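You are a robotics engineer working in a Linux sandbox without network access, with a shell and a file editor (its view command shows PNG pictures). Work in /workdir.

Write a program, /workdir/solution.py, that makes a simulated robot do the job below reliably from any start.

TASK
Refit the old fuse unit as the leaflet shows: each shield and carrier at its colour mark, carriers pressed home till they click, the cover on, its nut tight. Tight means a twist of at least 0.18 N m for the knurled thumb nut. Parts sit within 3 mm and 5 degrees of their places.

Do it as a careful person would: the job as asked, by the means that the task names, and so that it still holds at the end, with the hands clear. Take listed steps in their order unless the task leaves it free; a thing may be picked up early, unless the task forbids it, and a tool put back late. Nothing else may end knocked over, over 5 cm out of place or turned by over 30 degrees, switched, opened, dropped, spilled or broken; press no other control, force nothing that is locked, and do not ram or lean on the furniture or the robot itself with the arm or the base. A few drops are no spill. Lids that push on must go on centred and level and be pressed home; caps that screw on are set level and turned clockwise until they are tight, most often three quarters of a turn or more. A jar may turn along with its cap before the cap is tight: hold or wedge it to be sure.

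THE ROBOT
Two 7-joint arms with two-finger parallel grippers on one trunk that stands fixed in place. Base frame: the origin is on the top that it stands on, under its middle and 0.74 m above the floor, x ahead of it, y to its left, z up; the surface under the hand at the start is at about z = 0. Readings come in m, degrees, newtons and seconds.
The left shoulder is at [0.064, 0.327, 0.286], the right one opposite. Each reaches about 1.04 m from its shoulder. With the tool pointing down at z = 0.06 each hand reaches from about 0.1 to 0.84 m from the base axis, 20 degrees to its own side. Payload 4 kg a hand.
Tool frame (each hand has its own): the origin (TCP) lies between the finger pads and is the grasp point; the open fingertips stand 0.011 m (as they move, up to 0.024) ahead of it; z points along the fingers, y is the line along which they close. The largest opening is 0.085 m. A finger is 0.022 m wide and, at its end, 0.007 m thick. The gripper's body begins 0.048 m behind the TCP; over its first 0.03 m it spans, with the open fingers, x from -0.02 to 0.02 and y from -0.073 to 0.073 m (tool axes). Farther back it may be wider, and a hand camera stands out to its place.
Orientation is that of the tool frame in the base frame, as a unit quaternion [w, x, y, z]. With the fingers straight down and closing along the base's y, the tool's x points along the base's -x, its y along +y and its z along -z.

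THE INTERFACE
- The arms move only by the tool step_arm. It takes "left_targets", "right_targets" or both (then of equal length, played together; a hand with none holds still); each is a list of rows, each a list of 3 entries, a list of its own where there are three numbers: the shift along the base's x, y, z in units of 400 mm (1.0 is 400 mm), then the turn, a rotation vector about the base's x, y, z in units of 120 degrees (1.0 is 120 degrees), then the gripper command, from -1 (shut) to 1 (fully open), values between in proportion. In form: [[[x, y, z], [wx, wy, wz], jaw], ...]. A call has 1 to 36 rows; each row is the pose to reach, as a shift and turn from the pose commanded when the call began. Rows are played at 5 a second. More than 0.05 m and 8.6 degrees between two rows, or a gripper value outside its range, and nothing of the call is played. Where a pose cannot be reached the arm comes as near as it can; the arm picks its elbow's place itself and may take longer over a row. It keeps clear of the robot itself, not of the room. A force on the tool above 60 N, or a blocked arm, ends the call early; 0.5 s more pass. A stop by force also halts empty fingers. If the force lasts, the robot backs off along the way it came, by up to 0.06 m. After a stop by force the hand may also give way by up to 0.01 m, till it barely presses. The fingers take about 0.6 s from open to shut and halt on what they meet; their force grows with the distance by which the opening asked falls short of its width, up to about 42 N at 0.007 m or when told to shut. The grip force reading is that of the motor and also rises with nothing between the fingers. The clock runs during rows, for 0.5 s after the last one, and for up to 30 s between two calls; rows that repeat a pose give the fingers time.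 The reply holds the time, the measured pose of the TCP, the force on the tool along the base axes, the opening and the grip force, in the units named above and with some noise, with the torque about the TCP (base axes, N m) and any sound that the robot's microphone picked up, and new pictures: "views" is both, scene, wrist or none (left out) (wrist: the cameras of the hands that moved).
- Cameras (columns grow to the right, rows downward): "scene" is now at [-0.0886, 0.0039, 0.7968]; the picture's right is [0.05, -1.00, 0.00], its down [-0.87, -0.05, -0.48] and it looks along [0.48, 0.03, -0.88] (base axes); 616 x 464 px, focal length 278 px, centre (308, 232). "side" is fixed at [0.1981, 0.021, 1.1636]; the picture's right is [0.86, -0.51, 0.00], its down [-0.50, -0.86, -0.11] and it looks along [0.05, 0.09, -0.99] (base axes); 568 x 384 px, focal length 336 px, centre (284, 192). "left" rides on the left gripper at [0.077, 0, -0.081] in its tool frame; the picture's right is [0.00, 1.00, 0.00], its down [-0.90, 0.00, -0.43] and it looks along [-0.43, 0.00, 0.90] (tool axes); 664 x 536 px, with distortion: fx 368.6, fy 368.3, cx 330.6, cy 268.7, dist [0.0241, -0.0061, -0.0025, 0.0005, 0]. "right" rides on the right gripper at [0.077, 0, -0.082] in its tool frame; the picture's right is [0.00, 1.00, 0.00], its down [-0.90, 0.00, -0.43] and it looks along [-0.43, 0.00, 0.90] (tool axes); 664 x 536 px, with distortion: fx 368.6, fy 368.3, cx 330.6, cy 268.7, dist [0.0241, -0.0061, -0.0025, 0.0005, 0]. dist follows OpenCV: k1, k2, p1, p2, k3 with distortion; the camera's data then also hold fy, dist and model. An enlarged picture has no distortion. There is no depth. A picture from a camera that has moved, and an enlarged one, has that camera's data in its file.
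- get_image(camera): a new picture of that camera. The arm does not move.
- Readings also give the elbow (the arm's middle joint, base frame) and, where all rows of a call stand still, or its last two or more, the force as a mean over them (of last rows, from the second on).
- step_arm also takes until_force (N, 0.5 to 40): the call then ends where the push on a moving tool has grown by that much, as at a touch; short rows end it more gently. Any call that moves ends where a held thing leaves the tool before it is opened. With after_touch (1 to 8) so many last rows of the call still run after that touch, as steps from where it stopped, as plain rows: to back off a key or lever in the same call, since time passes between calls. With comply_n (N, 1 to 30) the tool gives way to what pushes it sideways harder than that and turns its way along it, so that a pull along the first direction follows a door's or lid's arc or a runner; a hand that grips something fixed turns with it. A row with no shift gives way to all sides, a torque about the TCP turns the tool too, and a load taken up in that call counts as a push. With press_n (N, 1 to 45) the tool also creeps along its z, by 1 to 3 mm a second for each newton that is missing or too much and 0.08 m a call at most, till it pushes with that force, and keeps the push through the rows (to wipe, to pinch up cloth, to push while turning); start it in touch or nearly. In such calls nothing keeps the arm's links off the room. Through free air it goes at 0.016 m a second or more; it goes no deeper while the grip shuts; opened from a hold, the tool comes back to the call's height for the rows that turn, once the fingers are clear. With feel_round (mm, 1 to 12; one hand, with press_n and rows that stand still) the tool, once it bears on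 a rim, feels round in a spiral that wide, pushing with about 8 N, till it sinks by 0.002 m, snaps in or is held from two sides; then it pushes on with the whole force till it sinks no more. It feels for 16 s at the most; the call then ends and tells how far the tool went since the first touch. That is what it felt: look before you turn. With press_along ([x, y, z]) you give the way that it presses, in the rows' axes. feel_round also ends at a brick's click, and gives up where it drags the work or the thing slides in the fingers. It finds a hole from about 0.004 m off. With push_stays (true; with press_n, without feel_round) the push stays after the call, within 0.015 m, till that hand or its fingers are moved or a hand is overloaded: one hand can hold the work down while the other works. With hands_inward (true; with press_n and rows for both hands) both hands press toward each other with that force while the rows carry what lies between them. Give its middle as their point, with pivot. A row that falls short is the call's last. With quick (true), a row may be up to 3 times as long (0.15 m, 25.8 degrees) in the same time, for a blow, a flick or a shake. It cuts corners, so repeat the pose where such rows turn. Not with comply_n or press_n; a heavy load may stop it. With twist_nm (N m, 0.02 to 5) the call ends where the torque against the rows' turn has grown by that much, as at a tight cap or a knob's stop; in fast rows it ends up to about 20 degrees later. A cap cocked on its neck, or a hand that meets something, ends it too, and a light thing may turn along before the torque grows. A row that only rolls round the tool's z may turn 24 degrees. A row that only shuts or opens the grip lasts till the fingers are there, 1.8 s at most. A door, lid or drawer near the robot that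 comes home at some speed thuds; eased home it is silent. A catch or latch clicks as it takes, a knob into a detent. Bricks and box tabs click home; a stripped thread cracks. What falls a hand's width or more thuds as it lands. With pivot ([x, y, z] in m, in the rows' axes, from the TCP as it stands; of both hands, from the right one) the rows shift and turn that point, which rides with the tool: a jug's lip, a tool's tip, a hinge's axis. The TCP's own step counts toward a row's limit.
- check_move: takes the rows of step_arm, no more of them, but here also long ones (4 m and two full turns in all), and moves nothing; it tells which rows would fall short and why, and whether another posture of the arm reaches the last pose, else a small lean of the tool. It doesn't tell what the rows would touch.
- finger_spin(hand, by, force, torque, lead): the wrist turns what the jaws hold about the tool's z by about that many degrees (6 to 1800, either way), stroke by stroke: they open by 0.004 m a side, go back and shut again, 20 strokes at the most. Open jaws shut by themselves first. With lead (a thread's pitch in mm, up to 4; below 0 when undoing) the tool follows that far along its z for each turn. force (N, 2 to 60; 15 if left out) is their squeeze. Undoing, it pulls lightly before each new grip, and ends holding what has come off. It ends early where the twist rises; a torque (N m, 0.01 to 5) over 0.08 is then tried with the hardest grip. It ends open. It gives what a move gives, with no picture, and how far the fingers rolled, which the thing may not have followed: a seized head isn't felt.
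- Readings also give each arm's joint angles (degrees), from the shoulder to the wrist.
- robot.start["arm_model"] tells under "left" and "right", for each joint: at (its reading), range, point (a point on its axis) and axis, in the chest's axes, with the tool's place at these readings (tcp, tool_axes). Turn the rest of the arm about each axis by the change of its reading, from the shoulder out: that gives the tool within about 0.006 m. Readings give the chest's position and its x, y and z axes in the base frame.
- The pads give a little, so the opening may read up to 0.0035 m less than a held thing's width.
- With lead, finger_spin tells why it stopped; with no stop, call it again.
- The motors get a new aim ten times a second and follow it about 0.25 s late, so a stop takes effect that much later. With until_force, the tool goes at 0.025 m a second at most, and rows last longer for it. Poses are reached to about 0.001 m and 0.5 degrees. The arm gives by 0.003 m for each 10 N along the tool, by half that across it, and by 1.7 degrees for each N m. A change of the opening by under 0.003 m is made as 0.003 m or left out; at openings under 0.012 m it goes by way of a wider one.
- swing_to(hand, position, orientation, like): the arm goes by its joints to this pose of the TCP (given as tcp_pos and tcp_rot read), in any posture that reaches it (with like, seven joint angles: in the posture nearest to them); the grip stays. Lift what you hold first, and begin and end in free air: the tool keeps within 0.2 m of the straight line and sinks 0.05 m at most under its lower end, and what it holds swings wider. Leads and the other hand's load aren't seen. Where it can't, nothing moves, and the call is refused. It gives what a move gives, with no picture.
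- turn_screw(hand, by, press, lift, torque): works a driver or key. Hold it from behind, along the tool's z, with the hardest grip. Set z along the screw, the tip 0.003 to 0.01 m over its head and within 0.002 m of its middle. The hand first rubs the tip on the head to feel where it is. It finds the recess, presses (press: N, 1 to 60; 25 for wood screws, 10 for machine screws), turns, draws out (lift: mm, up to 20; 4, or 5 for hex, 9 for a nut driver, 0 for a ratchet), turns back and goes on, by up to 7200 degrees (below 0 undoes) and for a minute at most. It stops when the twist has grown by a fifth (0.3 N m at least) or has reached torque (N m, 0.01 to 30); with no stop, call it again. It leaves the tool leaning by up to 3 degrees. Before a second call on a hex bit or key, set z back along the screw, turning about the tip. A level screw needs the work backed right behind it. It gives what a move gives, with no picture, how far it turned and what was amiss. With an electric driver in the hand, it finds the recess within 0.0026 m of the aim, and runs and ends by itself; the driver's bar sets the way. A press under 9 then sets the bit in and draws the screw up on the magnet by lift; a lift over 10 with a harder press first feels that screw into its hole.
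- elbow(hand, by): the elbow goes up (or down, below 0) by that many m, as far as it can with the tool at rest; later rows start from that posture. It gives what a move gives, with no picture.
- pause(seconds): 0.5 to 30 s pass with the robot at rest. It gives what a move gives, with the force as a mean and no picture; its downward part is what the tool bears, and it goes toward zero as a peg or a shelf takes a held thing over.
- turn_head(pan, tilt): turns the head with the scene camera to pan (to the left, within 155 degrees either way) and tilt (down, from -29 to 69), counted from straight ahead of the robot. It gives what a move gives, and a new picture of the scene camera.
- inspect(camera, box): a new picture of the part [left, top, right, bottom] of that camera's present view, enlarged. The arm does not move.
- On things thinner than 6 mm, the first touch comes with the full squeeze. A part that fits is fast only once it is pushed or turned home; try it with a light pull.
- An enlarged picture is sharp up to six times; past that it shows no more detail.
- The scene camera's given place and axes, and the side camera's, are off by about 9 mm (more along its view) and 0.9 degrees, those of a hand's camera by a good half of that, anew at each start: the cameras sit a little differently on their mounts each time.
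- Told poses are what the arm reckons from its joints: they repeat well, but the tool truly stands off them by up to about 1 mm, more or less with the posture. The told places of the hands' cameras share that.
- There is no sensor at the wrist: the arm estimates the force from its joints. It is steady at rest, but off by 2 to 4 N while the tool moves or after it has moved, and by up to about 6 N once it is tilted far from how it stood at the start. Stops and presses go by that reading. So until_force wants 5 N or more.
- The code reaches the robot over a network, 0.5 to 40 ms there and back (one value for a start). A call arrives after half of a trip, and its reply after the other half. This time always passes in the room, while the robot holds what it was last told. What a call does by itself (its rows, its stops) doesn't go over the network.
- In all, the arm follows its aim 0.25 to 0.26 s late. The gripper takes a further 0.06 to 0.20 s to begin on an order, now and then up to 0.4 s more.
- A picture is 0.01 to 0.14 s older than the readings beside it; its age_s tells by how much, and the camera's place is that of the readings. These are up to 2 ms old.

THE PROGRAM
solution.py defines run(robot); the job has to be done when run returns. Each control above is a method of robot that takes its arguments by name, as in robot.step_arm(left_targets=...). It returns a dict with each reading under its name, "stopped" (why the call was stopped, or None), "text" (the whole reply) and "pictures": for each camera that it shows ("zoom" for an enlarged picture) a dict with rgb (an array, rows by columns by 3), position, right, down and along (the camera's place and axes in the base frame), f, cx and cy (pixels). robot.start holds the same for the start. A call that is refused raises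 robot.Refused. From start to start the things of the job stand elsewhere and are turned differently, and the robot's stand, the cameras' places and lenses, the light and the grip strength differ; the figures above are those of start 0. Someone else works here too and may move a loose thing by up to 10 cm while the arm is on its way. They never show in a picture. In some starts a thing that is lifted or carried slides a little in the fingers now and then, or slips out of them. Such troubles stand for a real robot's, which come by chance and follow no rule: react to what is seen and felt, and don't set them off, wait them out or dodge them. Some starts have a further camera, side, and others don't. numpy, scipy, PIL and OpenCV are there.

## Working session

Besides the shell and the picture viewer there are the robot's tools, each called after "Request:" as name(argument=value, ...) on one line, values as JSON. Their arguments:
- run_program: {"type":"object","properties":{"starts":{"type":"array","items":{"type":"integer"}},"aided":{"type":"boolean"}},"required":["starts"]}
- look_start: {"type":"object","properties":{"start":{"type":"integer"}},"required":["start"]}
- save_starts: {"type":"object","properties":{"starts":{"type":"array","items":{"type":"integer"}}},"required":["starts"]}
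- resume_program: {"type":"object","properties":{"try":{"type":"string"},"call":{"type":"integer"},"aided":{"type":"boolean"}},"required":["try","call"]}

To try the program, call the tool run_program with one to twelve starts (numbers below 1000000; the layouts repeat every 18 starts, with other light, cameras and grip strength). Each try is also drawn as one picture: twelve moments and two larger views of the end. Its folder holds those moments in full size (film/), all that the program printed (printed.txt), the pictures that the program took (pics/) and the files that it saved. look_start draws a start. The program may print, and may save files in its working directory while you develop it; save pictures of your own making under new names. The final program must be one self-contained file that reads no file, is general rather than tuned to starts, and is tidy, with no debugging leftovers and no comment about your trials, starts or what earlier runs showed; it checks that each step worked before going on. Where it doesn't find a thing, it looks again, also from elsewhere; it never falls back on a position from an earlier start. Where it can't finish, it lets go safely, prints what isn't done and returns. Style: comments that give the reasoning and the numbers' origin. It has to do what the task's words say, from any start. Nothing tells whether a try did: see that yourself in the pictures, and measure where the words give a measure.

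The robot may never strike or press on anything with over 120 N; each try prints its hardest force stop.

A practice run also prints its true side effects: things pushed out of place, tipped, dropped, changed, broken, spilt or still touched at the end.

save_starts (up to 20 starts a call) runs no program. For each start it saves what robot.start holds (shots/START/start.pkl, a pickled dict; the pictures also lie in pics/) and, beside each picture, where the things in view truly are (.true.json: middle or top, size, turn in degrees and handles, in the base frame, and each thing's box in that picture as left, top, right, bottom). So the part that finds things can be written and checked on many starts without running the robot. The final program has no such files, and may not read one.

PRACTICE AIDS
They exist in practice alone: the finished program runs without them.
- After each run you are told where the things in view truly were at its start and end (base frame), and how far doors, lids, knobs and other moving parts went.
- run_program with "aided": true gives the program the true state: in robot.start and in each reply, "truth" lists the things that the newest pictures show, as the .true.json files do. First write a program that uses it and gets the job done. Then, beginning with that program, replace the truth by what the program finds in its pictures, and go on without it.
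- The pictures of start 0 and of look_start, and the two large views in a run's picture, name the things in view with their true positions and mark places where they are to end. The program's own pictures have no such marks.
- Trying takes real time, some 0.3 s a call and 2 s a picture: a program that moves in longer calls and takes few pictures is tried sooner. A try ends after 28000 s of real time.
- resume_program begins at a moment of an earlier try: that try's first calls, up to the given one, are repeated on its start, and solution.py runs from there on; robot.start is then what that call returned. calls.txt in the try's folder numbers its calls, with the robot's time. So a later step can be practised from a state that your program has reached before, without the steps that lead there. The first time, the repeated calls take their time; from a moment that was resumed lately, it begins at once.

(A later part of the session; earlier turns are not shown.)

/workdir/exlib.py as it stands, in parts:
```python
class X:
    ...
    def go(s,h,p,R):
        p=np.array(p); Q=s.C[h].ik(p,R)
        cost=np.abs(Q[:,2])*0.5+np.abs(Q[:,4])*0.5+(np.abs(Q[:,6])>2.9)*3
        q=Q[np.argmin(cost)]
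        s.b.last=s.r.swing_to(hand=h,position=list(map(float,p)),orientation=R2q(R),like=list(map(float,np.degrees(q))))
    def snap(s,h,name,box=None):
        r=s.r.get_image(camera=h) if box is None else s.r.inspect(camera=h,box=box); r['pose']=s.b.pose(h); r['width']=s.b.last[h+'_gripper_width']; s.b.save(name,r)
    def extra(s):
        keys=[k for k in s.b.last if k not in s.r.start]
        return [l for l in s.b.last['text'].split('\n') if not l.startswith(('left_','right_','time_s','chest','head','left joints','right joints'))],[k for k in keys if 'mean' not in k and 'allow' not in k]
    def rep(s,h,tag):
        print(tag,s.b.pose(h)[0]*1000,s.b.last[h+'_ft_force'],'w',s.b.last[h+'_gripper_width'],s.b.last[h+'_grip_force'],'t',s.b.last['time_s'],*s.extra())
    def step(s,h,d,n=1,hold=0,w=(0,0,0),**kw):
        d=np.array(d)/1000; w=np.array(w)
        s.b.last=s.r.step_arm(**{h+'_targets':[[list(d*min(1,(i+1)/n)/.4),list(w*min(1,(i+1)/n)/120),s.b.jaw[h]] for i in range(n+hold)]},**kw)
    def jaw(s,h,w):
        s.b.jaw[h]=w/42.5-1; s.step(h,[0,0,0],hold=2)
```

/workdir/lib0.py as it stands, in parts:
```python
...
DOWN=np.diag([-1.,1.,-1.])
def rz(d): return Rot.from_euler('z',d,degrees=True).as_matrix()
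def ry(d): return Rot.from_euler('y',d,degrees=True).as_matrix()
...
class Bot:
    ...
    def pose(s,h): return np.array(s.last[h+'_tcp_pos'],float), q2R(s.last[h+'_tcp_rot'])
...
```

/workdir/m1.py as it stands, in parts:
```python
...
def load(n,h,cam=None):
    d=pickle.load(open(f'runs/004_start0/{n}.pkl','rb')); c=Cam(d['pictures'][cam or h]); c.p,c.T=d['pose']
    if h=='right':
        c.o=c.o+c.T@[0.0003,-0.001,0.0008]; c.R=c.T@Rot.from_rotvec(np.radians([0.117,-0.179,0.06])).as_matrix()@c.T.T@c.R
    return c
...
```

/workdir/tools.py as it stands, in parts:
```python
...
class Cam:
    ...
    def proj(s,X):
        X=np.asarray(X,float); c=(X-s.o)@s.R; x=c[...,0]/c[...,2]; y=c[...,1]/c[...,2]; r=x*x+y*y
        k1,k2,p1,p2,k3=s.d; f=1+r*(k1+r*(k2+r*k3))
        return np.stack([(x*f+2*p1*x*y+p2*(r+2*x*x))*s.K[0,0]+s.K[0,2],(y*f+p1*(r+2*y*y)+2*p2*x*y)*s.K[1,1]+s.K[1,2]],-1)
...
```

View /workdir/v/b.png

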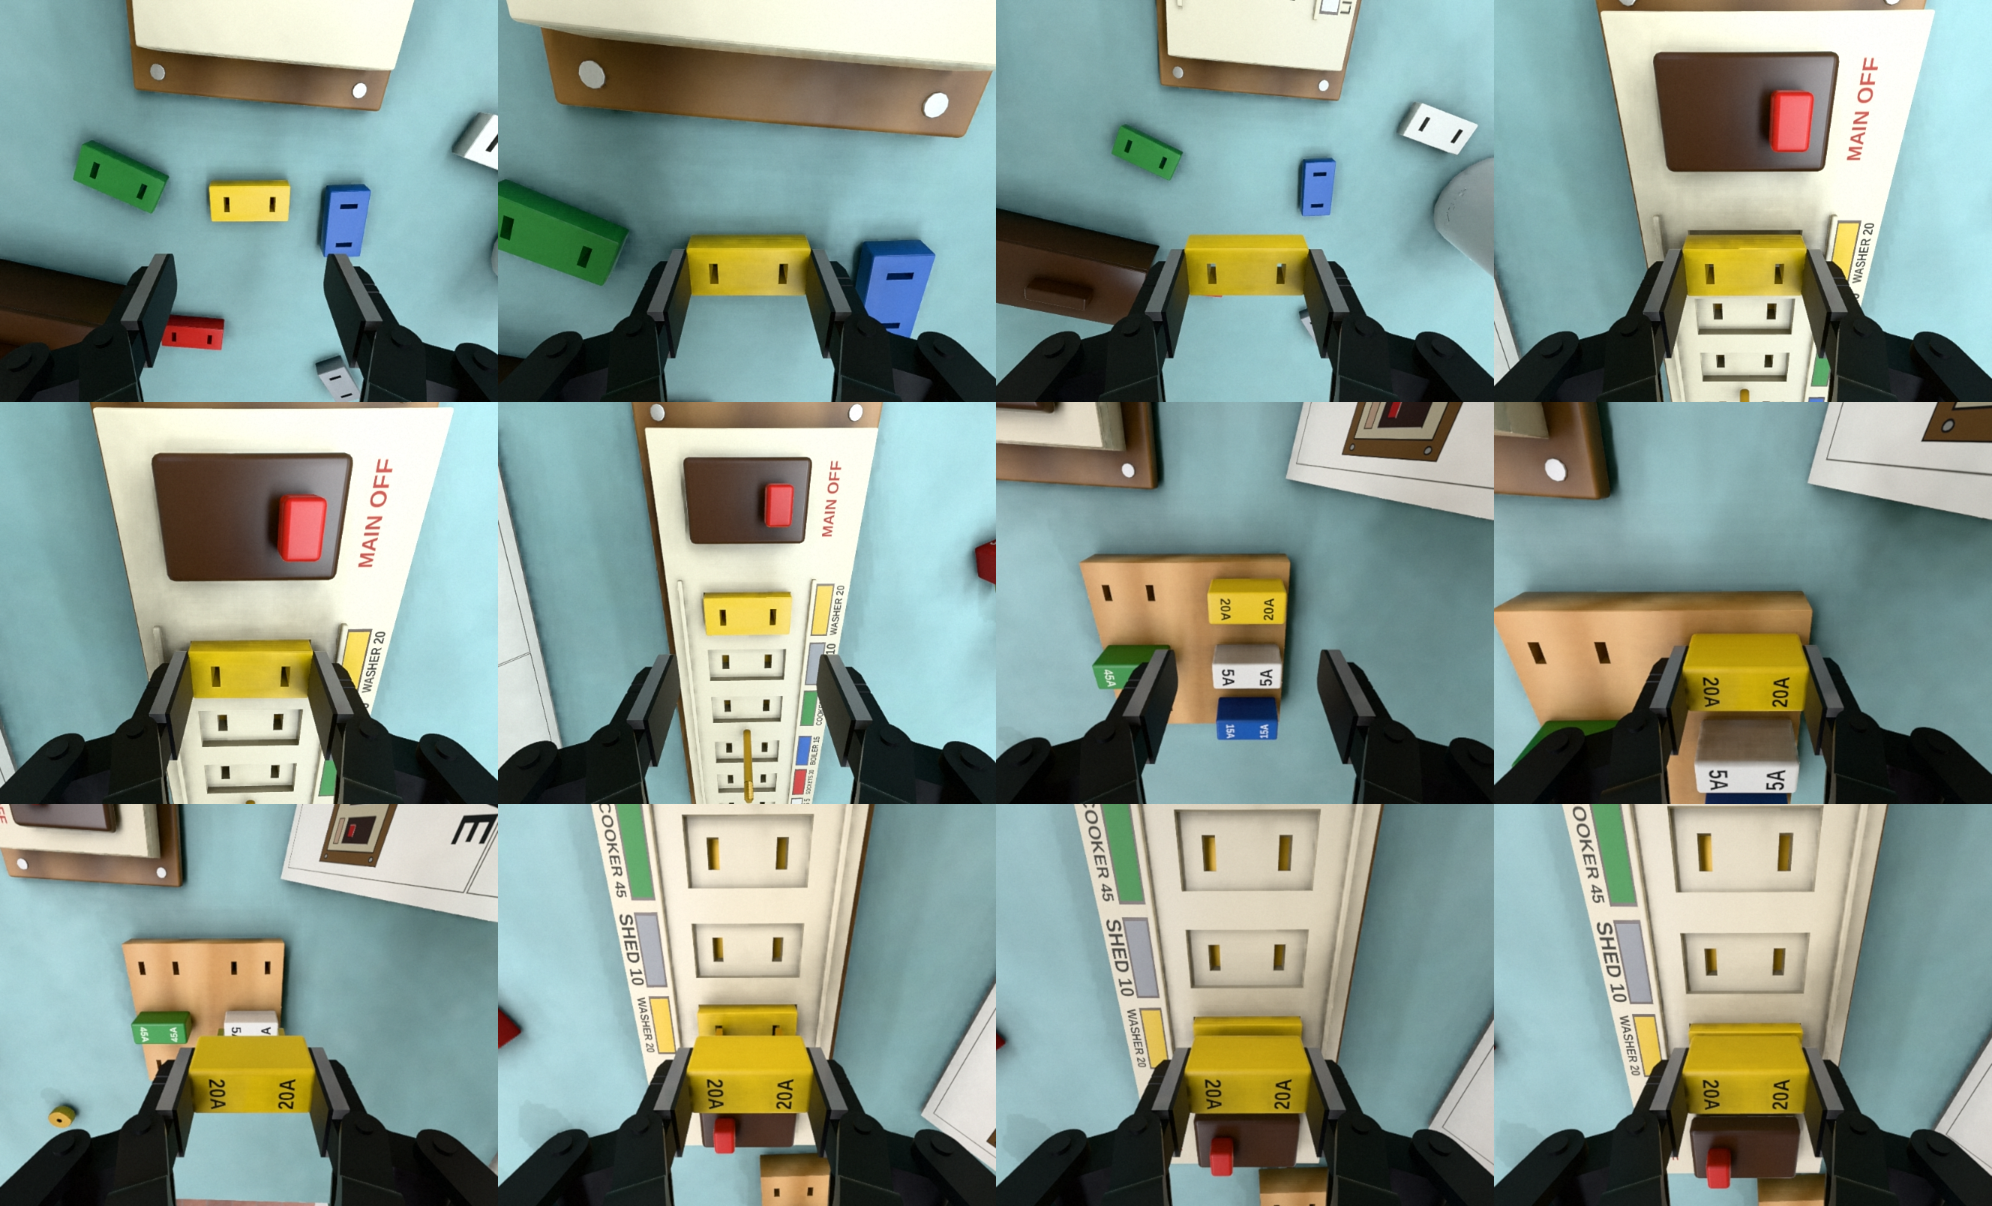

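```bash
cd /workdir
cat > ex6.py <<'E'
def run(robot):
    x=X(robot); h='left'
    x.go('right',[0.35,-0.4,0.33],rz(-90)@DOWN)
    R=rz(168)@DOWN
    x.go(h,[0.507,0.412,0.3],R); x.go(h,[0.507,0.412,0.13],R); x.snap(h,'pre')
    x.step(h,[0,0,-92],n=5,hold=1); x.rep(h,'down'); x.jaw(h,0); x.rep(h,'grip'); x.snap(h,'grip')
    x.step(h,[0,0,130],n=4,hold=2); x.rep(h,'lift'); x.snap(h,'lift')
    x.go(h,[0.3,0.4,0.2],R)
    R=rz(90)@DOWN; P=np.array([0.2955,0.0755,0.038+0.042+0.014])
    x.go(h,[0.3,0.38,0.2],R)
    x.go(h,P+[0,0,0.08],R); x.snap(h,'high'); x.step(h,[0,0,-80],n=4,hold=2); x.snap(h,'hover'); x.rep(h,'hover')
    for ax in (0,1):
      for o in (0,-1,1,-2,2):
        d=np.zeros(3); d[ax]=o
        x.step(h,d,hold=1); a=x.b.pose(h)[0]
        x.step(h,[0,0,-17],n=5,hold=1,until_force=6); e=x.b.pose(h)[0]; print(ax,o,'from',(a-P)*1000,'to',(e-P)*1000,x.b.last['left_ft_force'],x.b.last['left_torque'])
        x.step(h,[0,0,(P-e)[2]*1000],n=1); x.step(h,(P-x.b.pose(h)[0])*1000)
    x.step(h,[0,0,-20],n=5,hold=1,until_force=8); x.rep(h,'set'); x.snap(h,'set')
    x.jaw(h,85); x.step(h,[0,0,60],n=3); x.snap(h,'after')
    x.step(h,[0,0,100],n=3); x.go(h,[0.3,0.5,0.3],R)
    h='right'; R=rz(-33)@ry(20)@rz(180)@DOWN
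    N=np.array([0.196,-0.419,0.0075]); G=N-0.0218*R[:,2]
    x.go(h,G-0.08*R[:,2]+[0.05,-0.03,0.1],R); x.go(h,G-0.07*R[:,2],R); x.jaw(h,45); x.snap(h,'npre')
    x.step(h,70*R[:,2],n=4,hold=1); x.rep(h,'down'); x.jaw(h,0); x.rep(h,'grip')
    x.step(h,[0,0,50],n=4); x.go(h,G+[0.08,-0.06,0.05],R); x.step(h,[0,0,-50],n=3,hold=1); x.jaw(h,45); x.step(h,[0,0,70],n=3)
    N=N+[0.08,-0.06,0]; R=rz(-90)@DOWN
    x.go(h,N+[0,0,0.09],R); x.snap(h,'npre2'); x.step(h,[0,0,-71],n=4,hold=1); x.jaw(h,0); x.rep(h,'grip'); 
    x.step(h,[0,0,170],n=5); x.snap(h,'nlift')
    P=np.array([0.2955,0.0755,0.0265+0.093+0.005])
    x.go(h,P+[0,0,0.06],R); x.snap(h,'nhigh'); x.step(h,[0,0,-60],n=4,hold=2); x.snap(h,'nhover'); x.rep(h,'hover')
    for ax in (0,1):
      for o in (0,-1,1,-2,2,-3,3):
        d=np.zeros(3); d[ax]=o
        x.step(h,d,hold=1); a=x.b.pose(h)[0]
        x.step(h,[0,0,-15],n=5,hold=1,until_force=6); e=x.b.pose(h)[0]; print(ax,o,'from',(a-P)*1000,'to',(e-P)*1000,x.b.last['right_ft_force'],x.b.last['right_torque'],x.extra())
        x.step(h,[0,0,(P-e)[2]*1000],n=1); x.step(h,(P-x.b.pose(h)[0])*1000)
    x.step(h,[0,0,-15],n=5,hold=1,until_force=6); x.rep(h,'set'); x.snap(h,'nset')
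    for i in range(3):
        x.b.last=robot.finger_spin(hand=h,by=1080,force=15,torque=0.25,lead=1); x.rep(h,'spin'); print(x.b.last['right_torque']); x.snap(h,f'nspin{i}')
    x.b.jaw[h]=0.1; x.step(h,[0,0,60],n=3); x.snap(h,'nend')
E
cat lib0.py kin.py exlib.py ex6.py > solution.py
```

```text
(no output)
```

Request:
run_program(starts=[0])

```text
start 0: the program ran to its end; ended at 367 s after 149 calls; force stops 0; side effects: none; picture: runs/007_start0/film.png
truly, at the start (base frame, m): fuse shield middle [0.135, 0.265, 0.006], turned -104.0 degrees; fuse shield middle [0.326, 0.444, 0.006], turned -92.0 degrees; fuse shield middle [0.221, 0.324, 0.006], turned -173.0 degrees; fuse shield middle [0.371, 0.304, 0.006], turned -113.0 degrees; fuse shield middle [0.186, 0.497, 0.006], turned -147.0 degrees; fuse shield middle [0.288, 0.314, 0.006], turned -85.0 degrees; fuse cover middle [0.507, 0.412, 0.029], turned -12.0 degrees; fuse carrier middle [0.421, -0.265, 0.026], turned -87.0 degrees; fuse carrier middle [0.1, -0.052, 0.011], turned 116.0 degrees; fuse carrier middle [0.424, -0.318, 0.026], turned -87.0 degrees; fuse carrier middle [0.339, -0.27, 0.026], turned -87.0 degrees; fuse carrier middle [0.135, -0.195, 0.011], turned -26.0 degrees; fuse carrier middle [0.418, -0.213, 0.026], turned -87.0 degrees; knurled thumb nut middle [0.196, -0.419, 0.008], turned -61.0 degrees; fuse unit leaflet middle [0.564, 0.055, 0.133], turned -98.0 degrees; carrier holder middle [0.38, -0.268, 0.011], turned -87.0 degrees
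truly, at the end (base frame, m): fuse shield middle [0.135, 0.265, 0.006], turned -104.0 degrees; fuse shield middle [0.326, 0.444, 0.006], turned -92.0 degrees; fuse shield middle [0.221, 0.324, 0.006], turned -173.0 degrees; fuse shield middle [0.371, 0.304, 0.006], turned -113.0 degrees; fuse shield middle [0.186, 0.497, 0.006], turned -147.0 degrees; fuse shield middle [0.288, 0.314, 0.006], turned -85.0 degrees; fuse cover middle [0.296, 0.074, 0.071], turned -90.0 degrees; fuse carrier middle [0.421, -0.265, 0.026], turned -87.0 degrees; fuse carrier middle [0.1, -0.052, 0.011], turned 116.0 degrees; fuse carrier middle [0.424, -0.318, 0.026], turned -87.0 degrees; fuse carrier middle [0.339, -0.27, 0.026], turned -87.0 degrees; fuse carrier middle [0.135, -0.195, 0.011], turned -26.0 degrees; fuse carrier middle [0.418, -0.213, 0.026], turned -87.0 degrees; knurled thumb nut middle [0.295, 0.075, 0.093], turned 37.0 degrees; fuse unit leaflet middle [0.564, 0.055, 0.133], turned -98.0 degrees; carrier holder middle [0.38, -0.268, 0.011], turned -87.0 degrees
1 from [ 0.5 -1.6  0. ] to [-0.4 -1.  -8.2] [0.2, 0.9, 0.4] [-0.12, -0.04, -0.04] (["stopped in row 5 (right hand): the force on the tool changed by as much as was asked; the commanded pose now lies on the row's line, as far along as the tool got"], ['stopped in row 5 (right hand)'])
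1 1 from [-1.5 -0.2 -1.3] to [-0.4 -0.2 -5.6] [1.2, 0.4, -1.0] [-0.04, 0.14, -0.09] (["stopped in row 3 (right hand): the force on the tool changed by as much as was asked; the commanded pose now lies on the row's line, as far along as the tool got"], ['stopped in row 3 (right hand)'])
1 -2 from [ 0.4 -2.1 -0.1] to [-0.3 -1.3 -8.4] [1.0, 0.4, 1.1] [0.02, 0.12, -0.11] (["stopped in row 5 (right hand): the force on the tool changed by as much as was asked; the commanded pose now lies on the row's line, as far along as the tool got"], ['stopped in row 5 (right hand)'])
1 2 from [ 0.1  1.3 -0.8] to [ 0.2  1.3 -6.6] [1.2, -0.4, 1.4] [-0.05, 0.04, -0.06] (["stopped in row 4 (right hand): the force on the tool changed by as much as was asked; the commanded pose now lies on the row's line, as far along as the tool got"], ['stopped in row 4 (right hand)'])
1 -3 from [-0.2 -3.  -0.6] to [-0.4 -2.3 -8.6] [0.9, 0.2, 0.7] [0.03, 0.13, -0.04] (["stopped in row 5 (right hand): the force on the tool changed by as much as was asked; the commanded pose now lies on the row's line, as far along as the tool got"], ['stopped in row 5 (right hand)'])
1 3 from [ 0.3  3.6 -0.3] to [-0.2  3.  -6.5] [0.4, -0.5, 1.3] [0.18, 0.07, -0.15] (["stopped in row 5 (right hand): the force on the tool changed by as much as was asked; the commanded pose now lies on the row's line, as far along as the tool got"], ['stopped in row 5 (right hand)'])
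set [295.1  72.9 115.7] [0.8, -0.4, -3.8] w 0.024 41.7 t 169.0 ["stopped in row 4 (right hand): the force on the tool changed by as much as was asked; the commanded pose now lies on the row's line, as far along as the tool got"] ['stopped in row 4 (right hand)']
spin [295.1  74.6 115.8] [1.2, 0.0, 0.4] w 0.036 0.0 t 232.1 ['fingers rolled: 960.0', 'strokes: 6'] ['fingers rolled', 'strokes']
[0.03, 0.06, 0.05]
spin [295.6  74.9 114.3] [0.8, -0.3, -0.2] w 0.036 0.0 t 303.8 ['fingers rolled: 900.0', 'strokes: 6'] ['fingers rolled', 'strokes']
[0.11, -0.07, -0.08]
spin [295.2  74.9 113. ] [1.4, 0.7, -0.3] w 0.036 0.1 t 365.7 ['fingers rolled: 553.0', 'strokes: 6', 'stopped: the twist at the wrist rose to the torque asked for'] ['fingers rolled', 'strokes']
[-0.28, 0.15, 0.01]
```

```bash
cd /workdir; cd runs/007_start0; head -c 2300 printed.txt; python3 -c "
import cv2,numpy as np,glob
a=[cv2.resize(cv2.imread(glob.glob(f+'_*.png')[0]),(498,402)) for f in 'pre grip high hover after npre npre2 nlift nhover nset nspin0 nend'.split()]
cv2.imwrite('/workdir/v/b.png',np.vstack([np.hstack(a[i:i+4]) for i in (0,4,8)]))
"
```

```text
down [506.5 412.1  38.1] [0.8, -2.2, 1.0] w 0.0853 0.1 t 13.1 [] []
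grip [506.6 412.2  38.3] [0.3, -2.1, 1.2] w 0.074 41.6 t 14.6 [] []
lift [506.8 412.  167.9] [1.2, -1.8, -1.6] w 0.074 41.9 t 16.4 [] []
hover [295.5  75.9  94.2] [0.5, -0.8, -1.3] w 0.074 41.4 t 28.3 [] []
0 0 from [ 0.1  0.2 -0.3] to [ -0.3   0.2 -13.6] [0.2, -1.6, -1.9] [0.13, 0.04, -0.02]
0 -1 from [-1.4  0.2 -0.1] to [ -0.9  -0.5 -13.7] [0.2, -0.7, -1.8] [-0.05, 0.04, 0.15]
0 1 from [ 1.3 -0.3 -0.2] to [ 1.3 -0.4 -3.5] [0.0, -0.8, 0.0] [-0.08, -0.02, 0.08]
0 -2 from [-1.5 -0.4 -0.4] to [ -1.1  -0.3 -13.7] [0.6, -1.4, -0.6] [0.04, 0.06, 0.04]
0 2 from [ 1.9 -0.2 -0.4] to [ 1.7 -0.1 -3.4] [1.4, -1.2, -2.1] [0.05, 0.24, -0.05]
1 0 from [ 0.2  0.2 -0.7] to [  0.   -0.3 -13.7] [0.8, -1.5, -2.5] [0.1, 0.11, 0.02]
1 -1 from [-0.1 -1.2 -0.1] to [  0.2  -1.  -13.6] [2.5, -1.6, -2.1] [0.16, 0.36, 0.07]
1 1 from [-0.4  0.2  0. ] to [ -0.2   0.6 -14.1] [1.2, -0.4, -1.3] [-0.14, 0.24, 0.11]
1 -2 from [ 0.7 -2.  -0.4] to [ 0.1 -1.6 -3.9] [-0.2, 0.2, -0.3] [-0.03, 0.04, -0.03]
1 2 from [ 0.6  2.2 -0.4] to [ 0.   1.4 -4. ] [0.6, -2.9, -0.5] [0.25, 0.27, 0.04]
set [295.3  75.   79.9] [0.3, -1.0, -1.6] w 0.074 41.2 t 68.3 ["stopped in row 6 (left hand): the force on the tool changed by as much as was asked; the commanded pose now lies on the row's line, as far along as the tool got"] ['stopped in row 6 (left hand)']
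down [ 202.2 -422.9   27.8] [0.2, -0.2, 0.5] w 0.0452 0.0 t 88.0 [] []
grip [ 202.2 -422.9   27.8] [0.3, 0.0, 0.5] w 0.024 42.1 t 89.5 [] []
grip [ 276.  -479.2   26.6] [1.3, 0.0, 1.1] w 0.0255 41.9 t 106.2 [] []
hover [295.2  75.4 124.4] [0.6, -0.4, 0.9] w 0.0255 42.1 t 114.9 [] []
0 0 from [-0.2 -0.1 -0.1] to [-0.4 -0.9 -7.5] [0.3, 0.0, 1.2] [0.01, -0.05, -0.06] (["stopped in row 5 (right hand): the force on the tool changed by as much as was asked; the commanded pose now lies on the row's line, as far along as the tool got"], ['stopped in row 5 (right hand)'])
0 -1 from [-0.8 -0.2 -0.4] to [-0.3 -0.1 -7.5] [2.1, -0.9, 1.0] [0.18, 0.16, 0.09] (["stopped in row 5 (right hand): the force on the tool changed by as much as was asked; the commanded pose now lies on the row's line, as far along as the tool got"], ['stopped in row 5 (right hand)'])
0 1 from [ 1.7 -0.2 -0.8] to [-0.4 -0.3 -7.8] [0.1,
```

View /workdir/v/b.png

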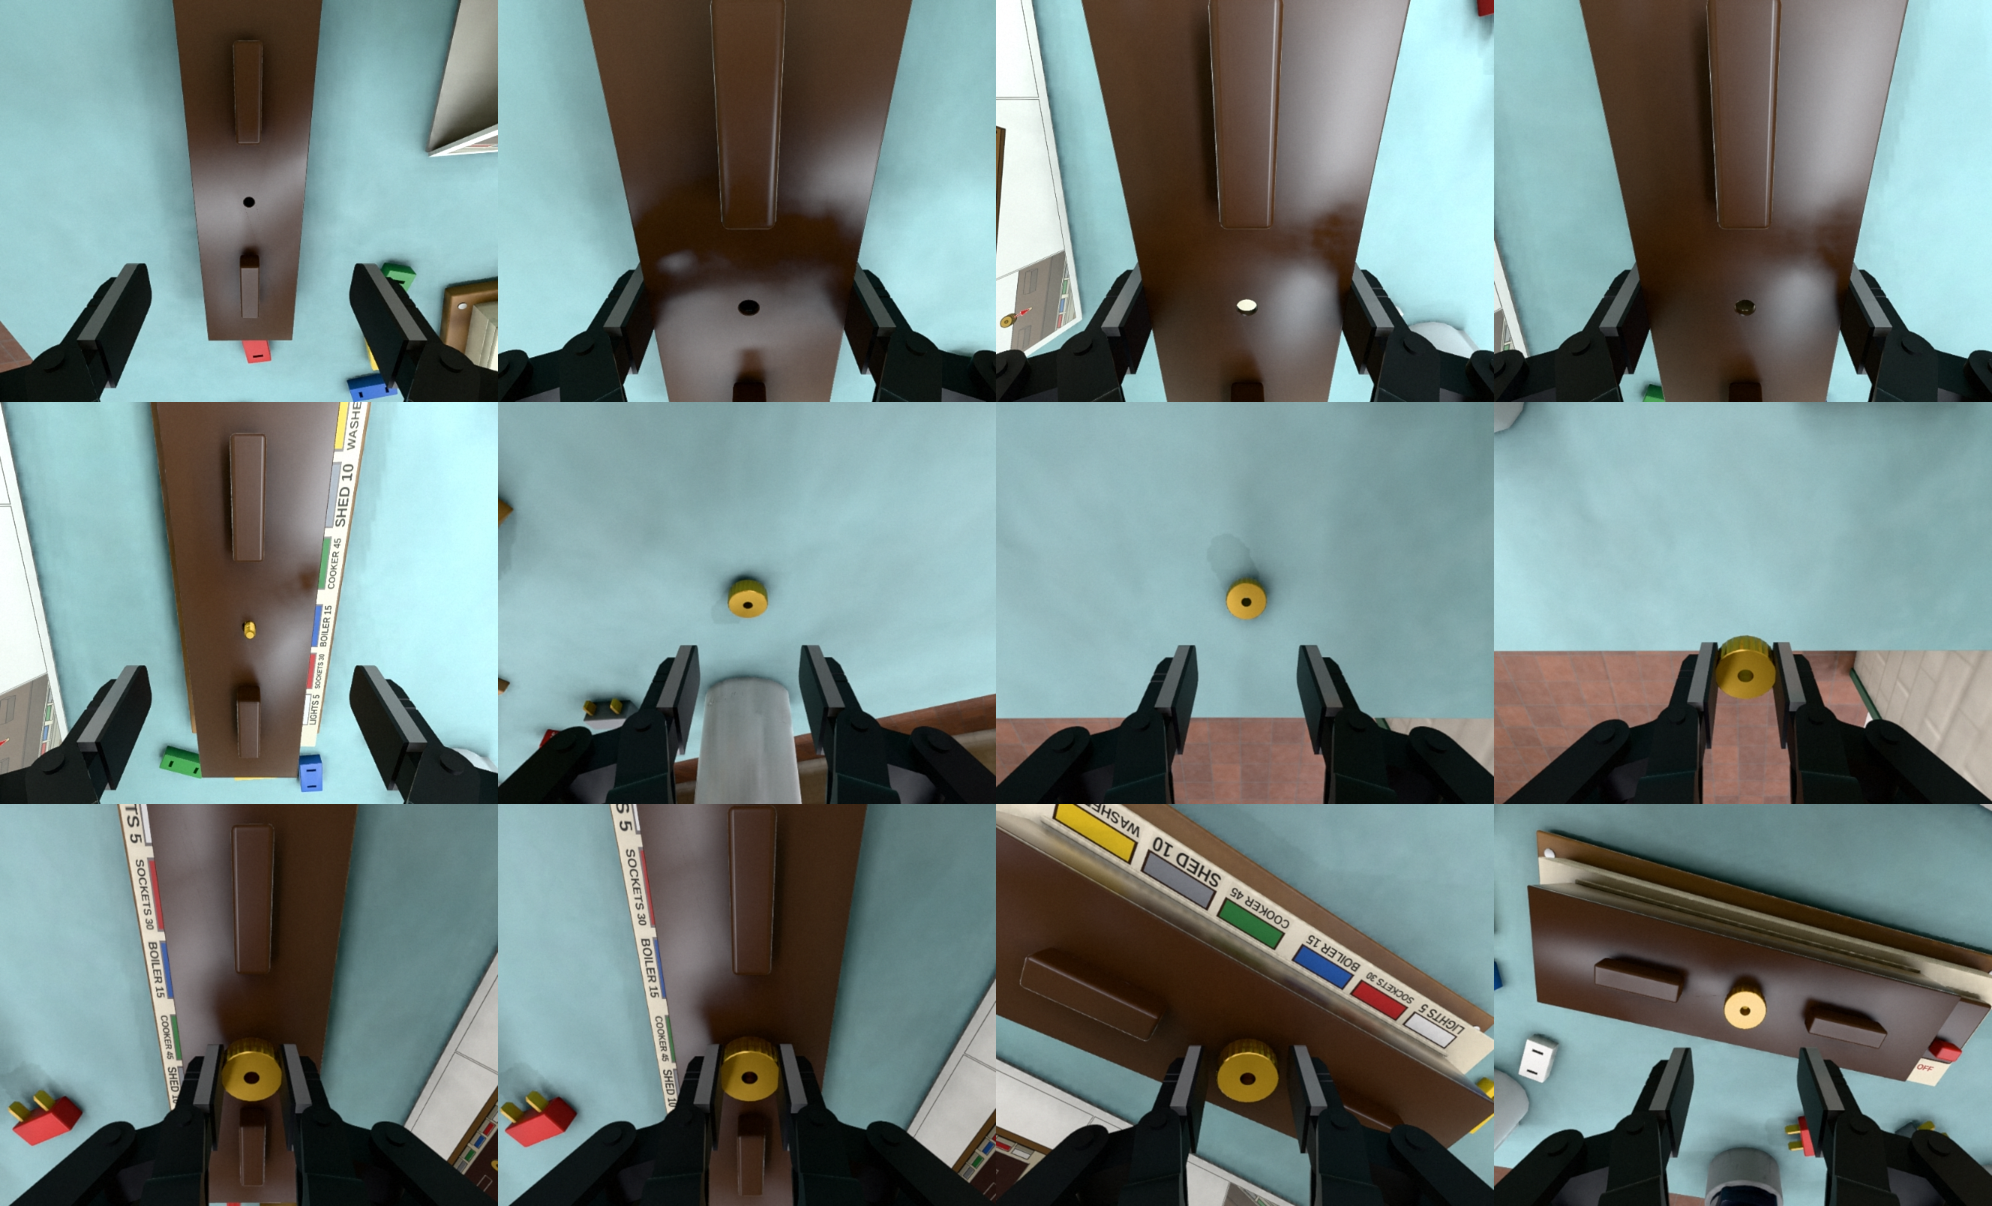

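```bash
cd /workdir
tail -8 runs/007_start0/calls.txt
cat > ex7.py <<'E'
def run(robot):
    np.set_printoptions(precision=2,suppress=True,linewidth=200)
    x=X.__new__(X); x.r=robot; x.b=Bot(robot); h='right'
    x.b.last=robot.pause(seconds=0.5)
    def yaw(): R=x.b.pose(h)[1]; return np.degrees(np.arctan2(R[1,0],R[0,0]))
    x.b.jaw[h]=-0.15
    for i in range(3):
        x.step(h,[0,0,0],w=(0,0,-2),hold=2); print('free',round(yaw(),1),x.b.last['right_torque'],x.b.last['right_joint angles'][6])
    x.jaw(h,0); print('grip',round(yaw(),1),x.b.last['right_torque'])
    for i in range(30):
        x.step(h,[0,0,0],w=(0,0,-2 if i<15 else -5),hold=2); print(i,round(yaw(),1),x.b.last['right_torque'],x.extra()[0])
E
cat lib0.py kin.py exlib.py ex7.py > solution.py
```

```text
142 232.1 s finger_spin
143 232.1 s get_image
144 303.8 s finger_spin
145 303.8 s get_image
146 365.7 s finger_spin
147 365.7 s get_image
148 366.8 s step_arm
149 366.8 s get_image
```

Request:
resume_program(try="007_start0", call=146)

```text
start 0: the program ran to its end; ended at 405 s after 35 calls; force stops 0; side effects: fu nut is still touched; picture: runs/008_start0/film.png
truly, at the start (base frame, m): fuse shield middle [0.135, 0.265, 0.006], turned -104.0 degrees; fuse shield middle [0.326, 0.444, 0.006], turned -92.0 degrees; fuse shield middle [0.221, 0.324, 0.006], turned -173.0 degrees; fuse shield middle [0.371, 0.304, 0.006], turned -113.0 degrees; fuse shield middle [0.186, 0.497, 0.006], turned -147.0 degrees; fuse shield middle [0.288, 0.314, 0.006], turned -85.0 degrees; fuse cover middle [0.507, 0.412, 0.029], turned -12.0 degrees; fuse carrier middle [0.421, -0.265, 0.026], turned -87.0 degrees; fuse carrier middle [0.1, -0.052, 0.011], turned 116.0 degrees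; fuse carrier middle [0.424, -0.318, 0.026], turned -87.0 degrees; fuse carrier middle [0.339, -0.27, 0.026], turned -87.0 degrees; fuse carrier middle [0.135, -0.195, 0.011], turned -26.0 degrees; fuse carrier middle [0.418, -0.213, 0.026], turned -87.0 degrees; knurled thumb nut middle [0.196, -0.419, 0.008], turned -61.0 degrees; fuse unit leaflet middle [0.564, 0.055, 0.133], turned -98.0 degrees; carrier holder middle [0.38, -0.268, 0.011], turned -87.0 degrees
truly, at the end (base frame, m): fuse shield middle [0.135, 0.265, 0.006], turned -104.0 degrees; fuse shield middle [0.326, 0.444, 0.006], turned -92.0 degrees; fuse shield middle [0.221, 0.324, 0.006], turned -173.0 degrees; fuse shield middle [0.371, 0.304, 0.006], turned -113.0 degrees; fuse shield middle [0.186, 0.497, 0.006], turned -147.0 degrees; fuse shield middle [0.288, 0.314, 0.006], turned -85.0 degrees; fuse cover middle [0.296, 0.074, 0.071], turned -90.0 degrees; fuse carrier middle [0.421, -0.265, 0.026], turned -87.0 degrees; fuse carrier middle [0.1, -0.052, 0.011], turned 116.0 degrees; fuse carrier middle [0.424, -0.318, 0.026], turned -87.0 degrees; fuse carrier middle [0.339, -0.27, 0.026], turned -87.0 degrees; fuse carrier middle [0.135, -0.195, 0.011], turned -26.0 degrees; fuse carrier middle [0.418, -0.213, 0.026], turned -87.0 degrees; knurled thumb nut middle [0.295, 0.075, 0.093], turned 34.0 degrees; fuse unit leaflet middle [0.564, 0.055, 0.133], turned -98.0 degrees; carrier holder middle [0.38, -0.268, 0.011], turned -87.0 degrees
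free 12.3 [-0.09, 0.08, 0.04] -43.4
free 10.4 [0.04, 0.26, -0.06] -45.0
free 8.5 [-0.08, 0.05, -0.14] -46.6
grip 8.8 [0.06, -0.08, 0.16]
0 7.0 [0.16, -0.19, 0.42] []
1 5.2 [-0.07, -0.02, 0.35] []
2 3.1 [0.2, -0.21, 0.34] []
3 1.1 [-0.07, -0.03, 0.32] []
4 -1.0 [-0.2, -0.01, 0.25] []
5 -3.1 [-0.11, -0.08, 0.25] []
6 -5.2 [0.29, -0.24, 0.28] []
7 -6.9 [-0.28, -0.19, 0.31] []
8 -9.2 [0.17, -0.07, 0.34] []
9 -11.2 [0.04, 0.16, 0.03] []
10 -13.4 [-0.12, -0.04, 0.19] []
11 -15.2 [-0.21, 0.15, 0.11] []
12 -17.6 [-0.35, 0.13, -0.11] []
13 -19.5 [-0.11, -0.01, -0.03] []
14 -21.7 [-0.09, -0.01, -0.22] []
15 -26.6 [-0.2, -0.02, -0.13] []
16 -31.4 [0.07, -0.12, 0.19] []
17 -35.6 [-0.16, 0.15, 0.49] []
18 -40.7 [0.03, 0.17, 0.41] []
19 -46.2 [-0.34, 0.06, 0.32] []
20 -51.1 [0.04, -0.31, 0.09] []
21 -56.2 [0.22, -0.29, 0.13] []
22 -61.4 [-0.1, -0.06, 0.1] []
23 -66.7 [-0.04, -0.04, -0.02] []
24 -71.9 [0.11, -0.17, -0.24] []
25 -76.8 [-0.06, 0.03, -0.05] []
26 -80.8 [0.27, 0.17, 0.54] []
27 -86.0 [0.16, 0.03, 0.49] []
28 -90.9 [0.09, -0.04, 0.22] []
29 -96.2 [0.2, 0.22, 0.06] []
```

```bash
cd /workdir
cat > col.py <<'E'
from tools import *
import json,collections
np.set_printoptions(precision=2,suppress=True,linewidth=200)
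rows=[]
for s in range(18):
    d=pickle.load(open(f'shots/{s}/start.pkl','rb'))
    for cam in ('left','right','scene'):
        c=Cam(d['pictures'][cam]); im=c.rgb.astype(float)+1
        r,g,b=im[...,0],im[...,1],im[...,2]
        m=(r/g<0.9)&(r/g>0.6)&(b/g>0.85)&(b/g<1.25)&(g>70)
        t=np.median(im[m],0)
        if cam!='right': print(s,cam,t,np.log(t/t[1])[[0,2]],'spread',np.percentile(np.log(r/g)[m],[5,95]),np.percentile(np.log(b/g)[m],[5,95]),np.percentile(g[m]/t[1],[5,95]))
        if cam=='scene': continue
        for th in json.load(open(f'shots/{s}/pics/000_{cam}.true.json'))['things']:
            if 'box' not in th or 'leaf' in th['name']: continue
            P=np.r_[th['centre'][:2],th['foot_top_z'][1]]
            if 'cover' in th['name']: P+=[0.01,0.01,-0.015]
            if 'nut' in th['name']: P+=[0.007,0,0]
            uv=c.proj(P).round().astype(int)
            if 5<uv[0]<658 and 5<uv[1]<335:
                v=np.median(im[uv[1]-2:uv[1]+3,uv[0]-2:uv[0]+3].reshape(-1,3),0); n=np.log(v/t)
                rows.append((th['name'][-7:],n[0]-n[1],n[2]-n[1],n[1],s))
for r in sorted(rows,key=lambda r:(r[0],round(r[1]*3),r[3])): print('%s %.2f %.2f %.2f |'%r[:4],end=' ')
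E
python3 col.py
```

```text
0 left [132. 175. 178.] [-0.28  0.02] spread [-0.33 -0.26] [0.   0.03] [0.69 1.14]
0 scene [149. 188. 192.] [-0.23  0.02] spread [-0.27 -0.2 ] [0.   0.03] [0.76 1.16]
1 left [111. 153. 155.] [-0.32  0.01] spread [-0.38 -0.29] [-0.02  0.03] [0.71 1.18]
1 scene [105. 141. 145.] [-0.29  0.03] spread [-0.35 -0.18] [0.   0.05] [0.77 1.19]
2 left [101. 137. 135.] [-0.3  -0.01] spread [-0.36 -0.28] [-0.03  0.  ] [0.73 1.14]
2 scene [106. 142. 140.] [-0.29 -0.01] spread [-0.35 -0.24] [-0.03 -0.01] [0.77 1.2 ]
3 left [139. 169. 165.] [-0.2  -0.02] spread [-0.23 -0.17] [-0.05 -0.01] [0.74 1.15]
3 scene [121. 148. 146.] [-0.2  -0.01] spread [-0.25 -0.18] [-0.04 -0.01] [0.76 1.15]
4 left [134. 178. 180.] [-0.28  0.01] spread [-0.33 -0.26] [-0.01  0.02] [0.66 1.16]
4 scene [110. 145. 150.] [-0.28  0.03] spread [-0.32 -0.23] [0.02 0.04] [0.79 1.21]
5 left [ 98. 126. 125.] [-0.25 -0.01] spread [-0.29 -0.23] [-0.03  0.01] [0.78 1.12]
5 scene [123. 164. 169.] [-0.29  0.03] spread [-0.33 -0.19] [0.   0.04] [0.72 1.22]
6 left [113. 155. 153.] [-0.32 -0.01] spread [-0.36 -0.29] [-0.03  0.  ] [0.74 1.14]
6 scene [147. 192. 191.] [-0.27 -0.01] spread [-0.3  -0.18] [-0.02  0.01] [0.75 1.19]
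7 left [121. 156. 146.] [-0.25 -0.07] spread [-0.31 -0.23] [-0.11 -0.05] [0.64 1.08]
7 scene [117. 155. 157.] [-0.28  0.01] spread [-0.32 -0.22] [-0.01  0.02] [0.75 1.23]
8 left [139. 170. 163.] [-0.2  -0.04] spread [-0.24 -0.18] [-0.05 -0.03] [0.74 1.14]
8 scene [113. 150. 151.] [-0.28  0.01] spread [-0.34 -0.22] [-0.02  0.02] [0.77 1.18]
9 left [143. 189. 192.] [-0.28  0.02] spread [-0.33 -0.26] [0.   0.03] [0.7  1.12]
9 scene [133. 181. 192.] [-0.31  0.06] spread [-0.36 -0.12] [0.04 0.07] [0.76 1.19]
10 left [106. 140. 130.] [-0.28 -0.07] spread [-0.32 -0.26] [-0.09 -0.06] [0.74 1.1 ]
10 scene [128. 168. 164.] [-0.27 -0.02] spread [-0.3  -0.19] [-0.05 -0.01] [0.76 1.18]
11 left [119. 160. 162.] [-0.3   0.01] spread [-0.33 -0.27] [-0.01  0.03] [0.74 1.09]
11 scene [141. 179. 175.] [-0.24 -0.02] spread [-0.27 -0.2 ] [-0.05 -0.01] [0.78 1.21]
12 left [115. 152. 155.] [-0.28  0.02] spread [-0.33 -0.25] [0.   0.03] [0.68 1.19]
12 scene [136. 176. 176.] [-0.26  0.  ] spread [-0.29 -0.2 ] [-0.02  0.01] [0.76 1.16]
13 left [104. 135. 130.] [-0.26 -0.04] spread [-0.28 -0.23] [-0.06 -0.03] [0.76 1.1 ]
13 scene [133. 172. 185.] [-0.26  0.07] spread [-0.29 -0.2 ] [0.06 0.09] [0.74 1.17]
14 left [158. 203. 213.] [-0.25  0.05] spread [-0.28 -0.23] [0.03 0.06] [0.73 1.11]
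14 scene [133. 174. 184.] [-0.27  0.06] spread [-0.31 -0.23] [0.03 0.07] [0.75 1.24]
15 left [120. 151. 145.] [-0.23 -0.04] spread [-0.27 -0.21] [-0.06 -0.02] [0.74 1.14]
15 scene [129. 166. 167.] [-0.25  0.01] spread [-0.28 -0.22] [-0.02  0.02] [0.75 1.21]
16 left [106. 141. 144.] [-0.29  0.02] spread [-0.35 -0.27] [0.   0.03] [0.71 1.07]
16 scene [111. 146. 149.] [-0.27  0.02] spread [-0.32 -0.23] [0.   0.03] [0.76 1.18]
17 left [132. 174. 171.] [-0.28 -0.02] spread [-0.31 -0.26] [-0.03 -0.01] [0.72 1.07]
17 scene [149. 174. 163.] [-0.16 -0.07] spread [-0.18 -0.13] [-0.08 -0.06] [0.79 1.17]
 holder -0.02 -0.71 -0.34 |  holder 0.46 -0.47 -0.18 |  holder 0.51 -0.50 -0.30 |  holder 0.55 -0.55 -0.29 |  holder 0.55 -0.49 -0.28 |  holder 0.55 -0.48 -0.22 |  holder 0.56 -0.53 -0.21 |  holder 0.55 -0.45 -0.20 |  holder 0.56 -0.49 -0.20 |  holder 0.56 -0.53 -0.19 |  holder 0.58 -0.57 -0.17 |  holder 0.58 -0.54 -0.16 |  holder 0.56 -0.56 -0.15 |  holder 0.55 -0.61 -0.12 |  holder 0.54 -0.47 -0.11 |  shield -0.84 -0.88 -0.21 |  shield -0.87 -0.81 -0.17 |  shield -0.66 -0.78 -0.22 |  shield -0.70 -0.77 -0.21 |  shield -0.71 -0.73 -0.20 |  shield -0.70 -0.82 -0.18 |  shield -0.57 -0.69 -0.16 |  shield -0.53 -0.64 -0.15 |  shield -0.50 -0.67 -0.14 |  shield -0.43 -0.55 -0.14 |  shield -0.32 -0.46 -0.13 |  shield -0.43 -0.55 -0.12 |  shield -0.37 -0.52 -0.12 |  shield -0.44 -0.57 -0.09 |  shield 0.22 0.02 -0.08 |  shield 0.23 0.03 -0.01 |  shield 0.38 -0.72 0.10 |  shield 0.41 -1.29 0.18 |  shield 0.39 -0.98 0.21 |  shield 0.37 -1.06 0.21 |  shield 0.39 -1.54 0.23 |  shield 0.40 -0.87 0.24 |  shield 0.42 -1.38 0.24 |  shield 0.40 -0.91 0.25 |  shield 0.40 -0.97 0.28 |  shield 0.43 -1.27 0.31 |  shield 0.41 -0.94 0.32 |  shield 1.49 -0.03 -1.07 |  shield 1.44 -0.00 -0.99 |  shield 1.35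 -0.04 -0.94 |  shield 1.73 -0.12 -1.31 |  shield 1.66 -0.13 -1.23 |  shield 1.63 -0.12 -1.18 |  shield 1.62 -0.21 -1.13 |  shield 1.59 -0.10 -1.11 |  shield 1.52 -0.10 -1.08 |  shield 1.52 -0.03 -1.05 |  shield 1.52 -0.10 -1.03 |  shield 1.87 -0.33 -1.42 | carrier -0.95 0.66 -0.86 | carrier -0.98 0.65 -0.62 | carrier -0.94 0.65 -0.61 | carrier -1.03 0.66 -0.56 | carrier -1.09 0.69 -0.54 | carrier -0.89 0.67 -0.53 | carrier -0.84 0.66 -0.53 | carrier -0.89 0.64 -0.51 | carrier -0.85 0.68 -0.49 | carrier -0.73 0.58 -0.64 | carrier -0.82 0.65 -0.62 | carrier -0.82 0.66 -0.53 | carrier -0.72 0.66 -0.53 | carrier -0.75 0.65 -0.51 | carrier -0.65 0.63 -0.47 | carrier -0.81 -0.77 -0.22 | carrier -0.66 -0.71 -0.13 | carrier -0.60 -0.67 -0.11 | carrier -0.64 -0.71 -0.11 | carrier -0.57 -0.66 -0.09 | carrier -0.71 -0.73 -0.04 | carrier -0.25 -0.09 -0.99 | carrier -0.43 0.25 -0.85 | carrier 0.05 -0.00 -0.12 | carrier 0.34 -0.38 -0.74 | carrier 0.38 -1.70 -0.31 | carrier 0.21 0.03 -0.08 | carrier 0.22 0.02 -0.08 | carrier 0.50 -0.43 -0.05 | carrier 0.23 0.03 -0.02 | carrier 0.19 0.02 0.00 | carrier 0.23 0.03 0.01 | carrier 0.24 0.01 0.04 | carrier 0.24 -0.98 0.04 | carrier 0.24 0.04 0.06 | carrier 0.24 0.03 0.07 | carrier 0.40 -1.22 0.21 | carrier 0.32 -0.07 0.23 | carrier 0.41 -1.34 0.25 | carrier 0.41 -1.26 0.25 | carrier 0.41 -1.69 0.25 | carrier 0.42 -1.33 0.26 | carrier 0.43 -1.65 0.26 | carrier 0.43 -1.78 0.28 | carrier 0.44 -1.89 0.28 | carrier 0.44 -2.09 0.29 | carrier 0.41 -1.62 0.29 | carrier 0.42 -1.62 0.29 | carrier 0.42 -2.38 0.29 | carrier 0.43 -2.33 0.32 | carrier 0.27 -0.02 0.35 | carrier 0.25 -0.02 0.36 | carrier 0.26 -0.03 0.36 | carrier 0.25 -0.03 0.37 | carrier 0.26 -0.01 0.39 | carrier 0.26 -0.00 0.40 | carrier 0.26 -0.01 0.41 | carrier 0.26 -0.01 0.42 | carrier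 0.27 -0.02 0.44 | carrier 0.26 -0.02 0.44 | carrier 0.26 -0.01 0.45 | carrier 0.26 -0.02 0.46 | carrier 0.26 -0.01 0.48 | carrier 0.27 -0.02 0.49 | carrier 0.56 -0.92 -0.42 | carrier 0.52 -0.44 -0.13 | carrier 1.38 -0.12 -1.10 | carrier 1.99 -0.26 -1.59 | carrier 1.85 -0.05 -1.36 | e cover 0.72 -0.87 -1.53 | e cover 0.69 -0.61 -1.44 | e cover 0.66 -0.49 -1.44 | e cover 0.71 -0.60 -1.40 | e cover 0.73 -0.94 -1.40 | e cover 0.70 -0.70 -1.40 | e cover 0.66 -0.61 -1.40 | e cover 0.77 -0.95 -1.39 | e cover 0.72 -0.69 -1.39 | e cover 0.71 -1.08 -1.39 | e cover 0.70 -0.66 -1.39 | e cover 0.71 -0.74 -1.36 | e cover 0.70 -0.84 -1.35 | e cover 0.70 -0.62 -1.35 | e cover 0.73 -0.81 -1.35 | e cover 0.67 -0.62 -1.35 | e cover 0.69 -0.68 -1.30 | e cover 0.62 -0.36 -1.29 | e cover 0.67 -0.95 -1.27 | umb nut 0.42 -0.91 -0.22 | umb nut 0.34 -0.70 -0.10 | umb nut 0.45 -0.72 0.20 | umb nut 0.73 -3.36 -1.79 | umb nut 0.52 -1.62 -0.58 | 
```

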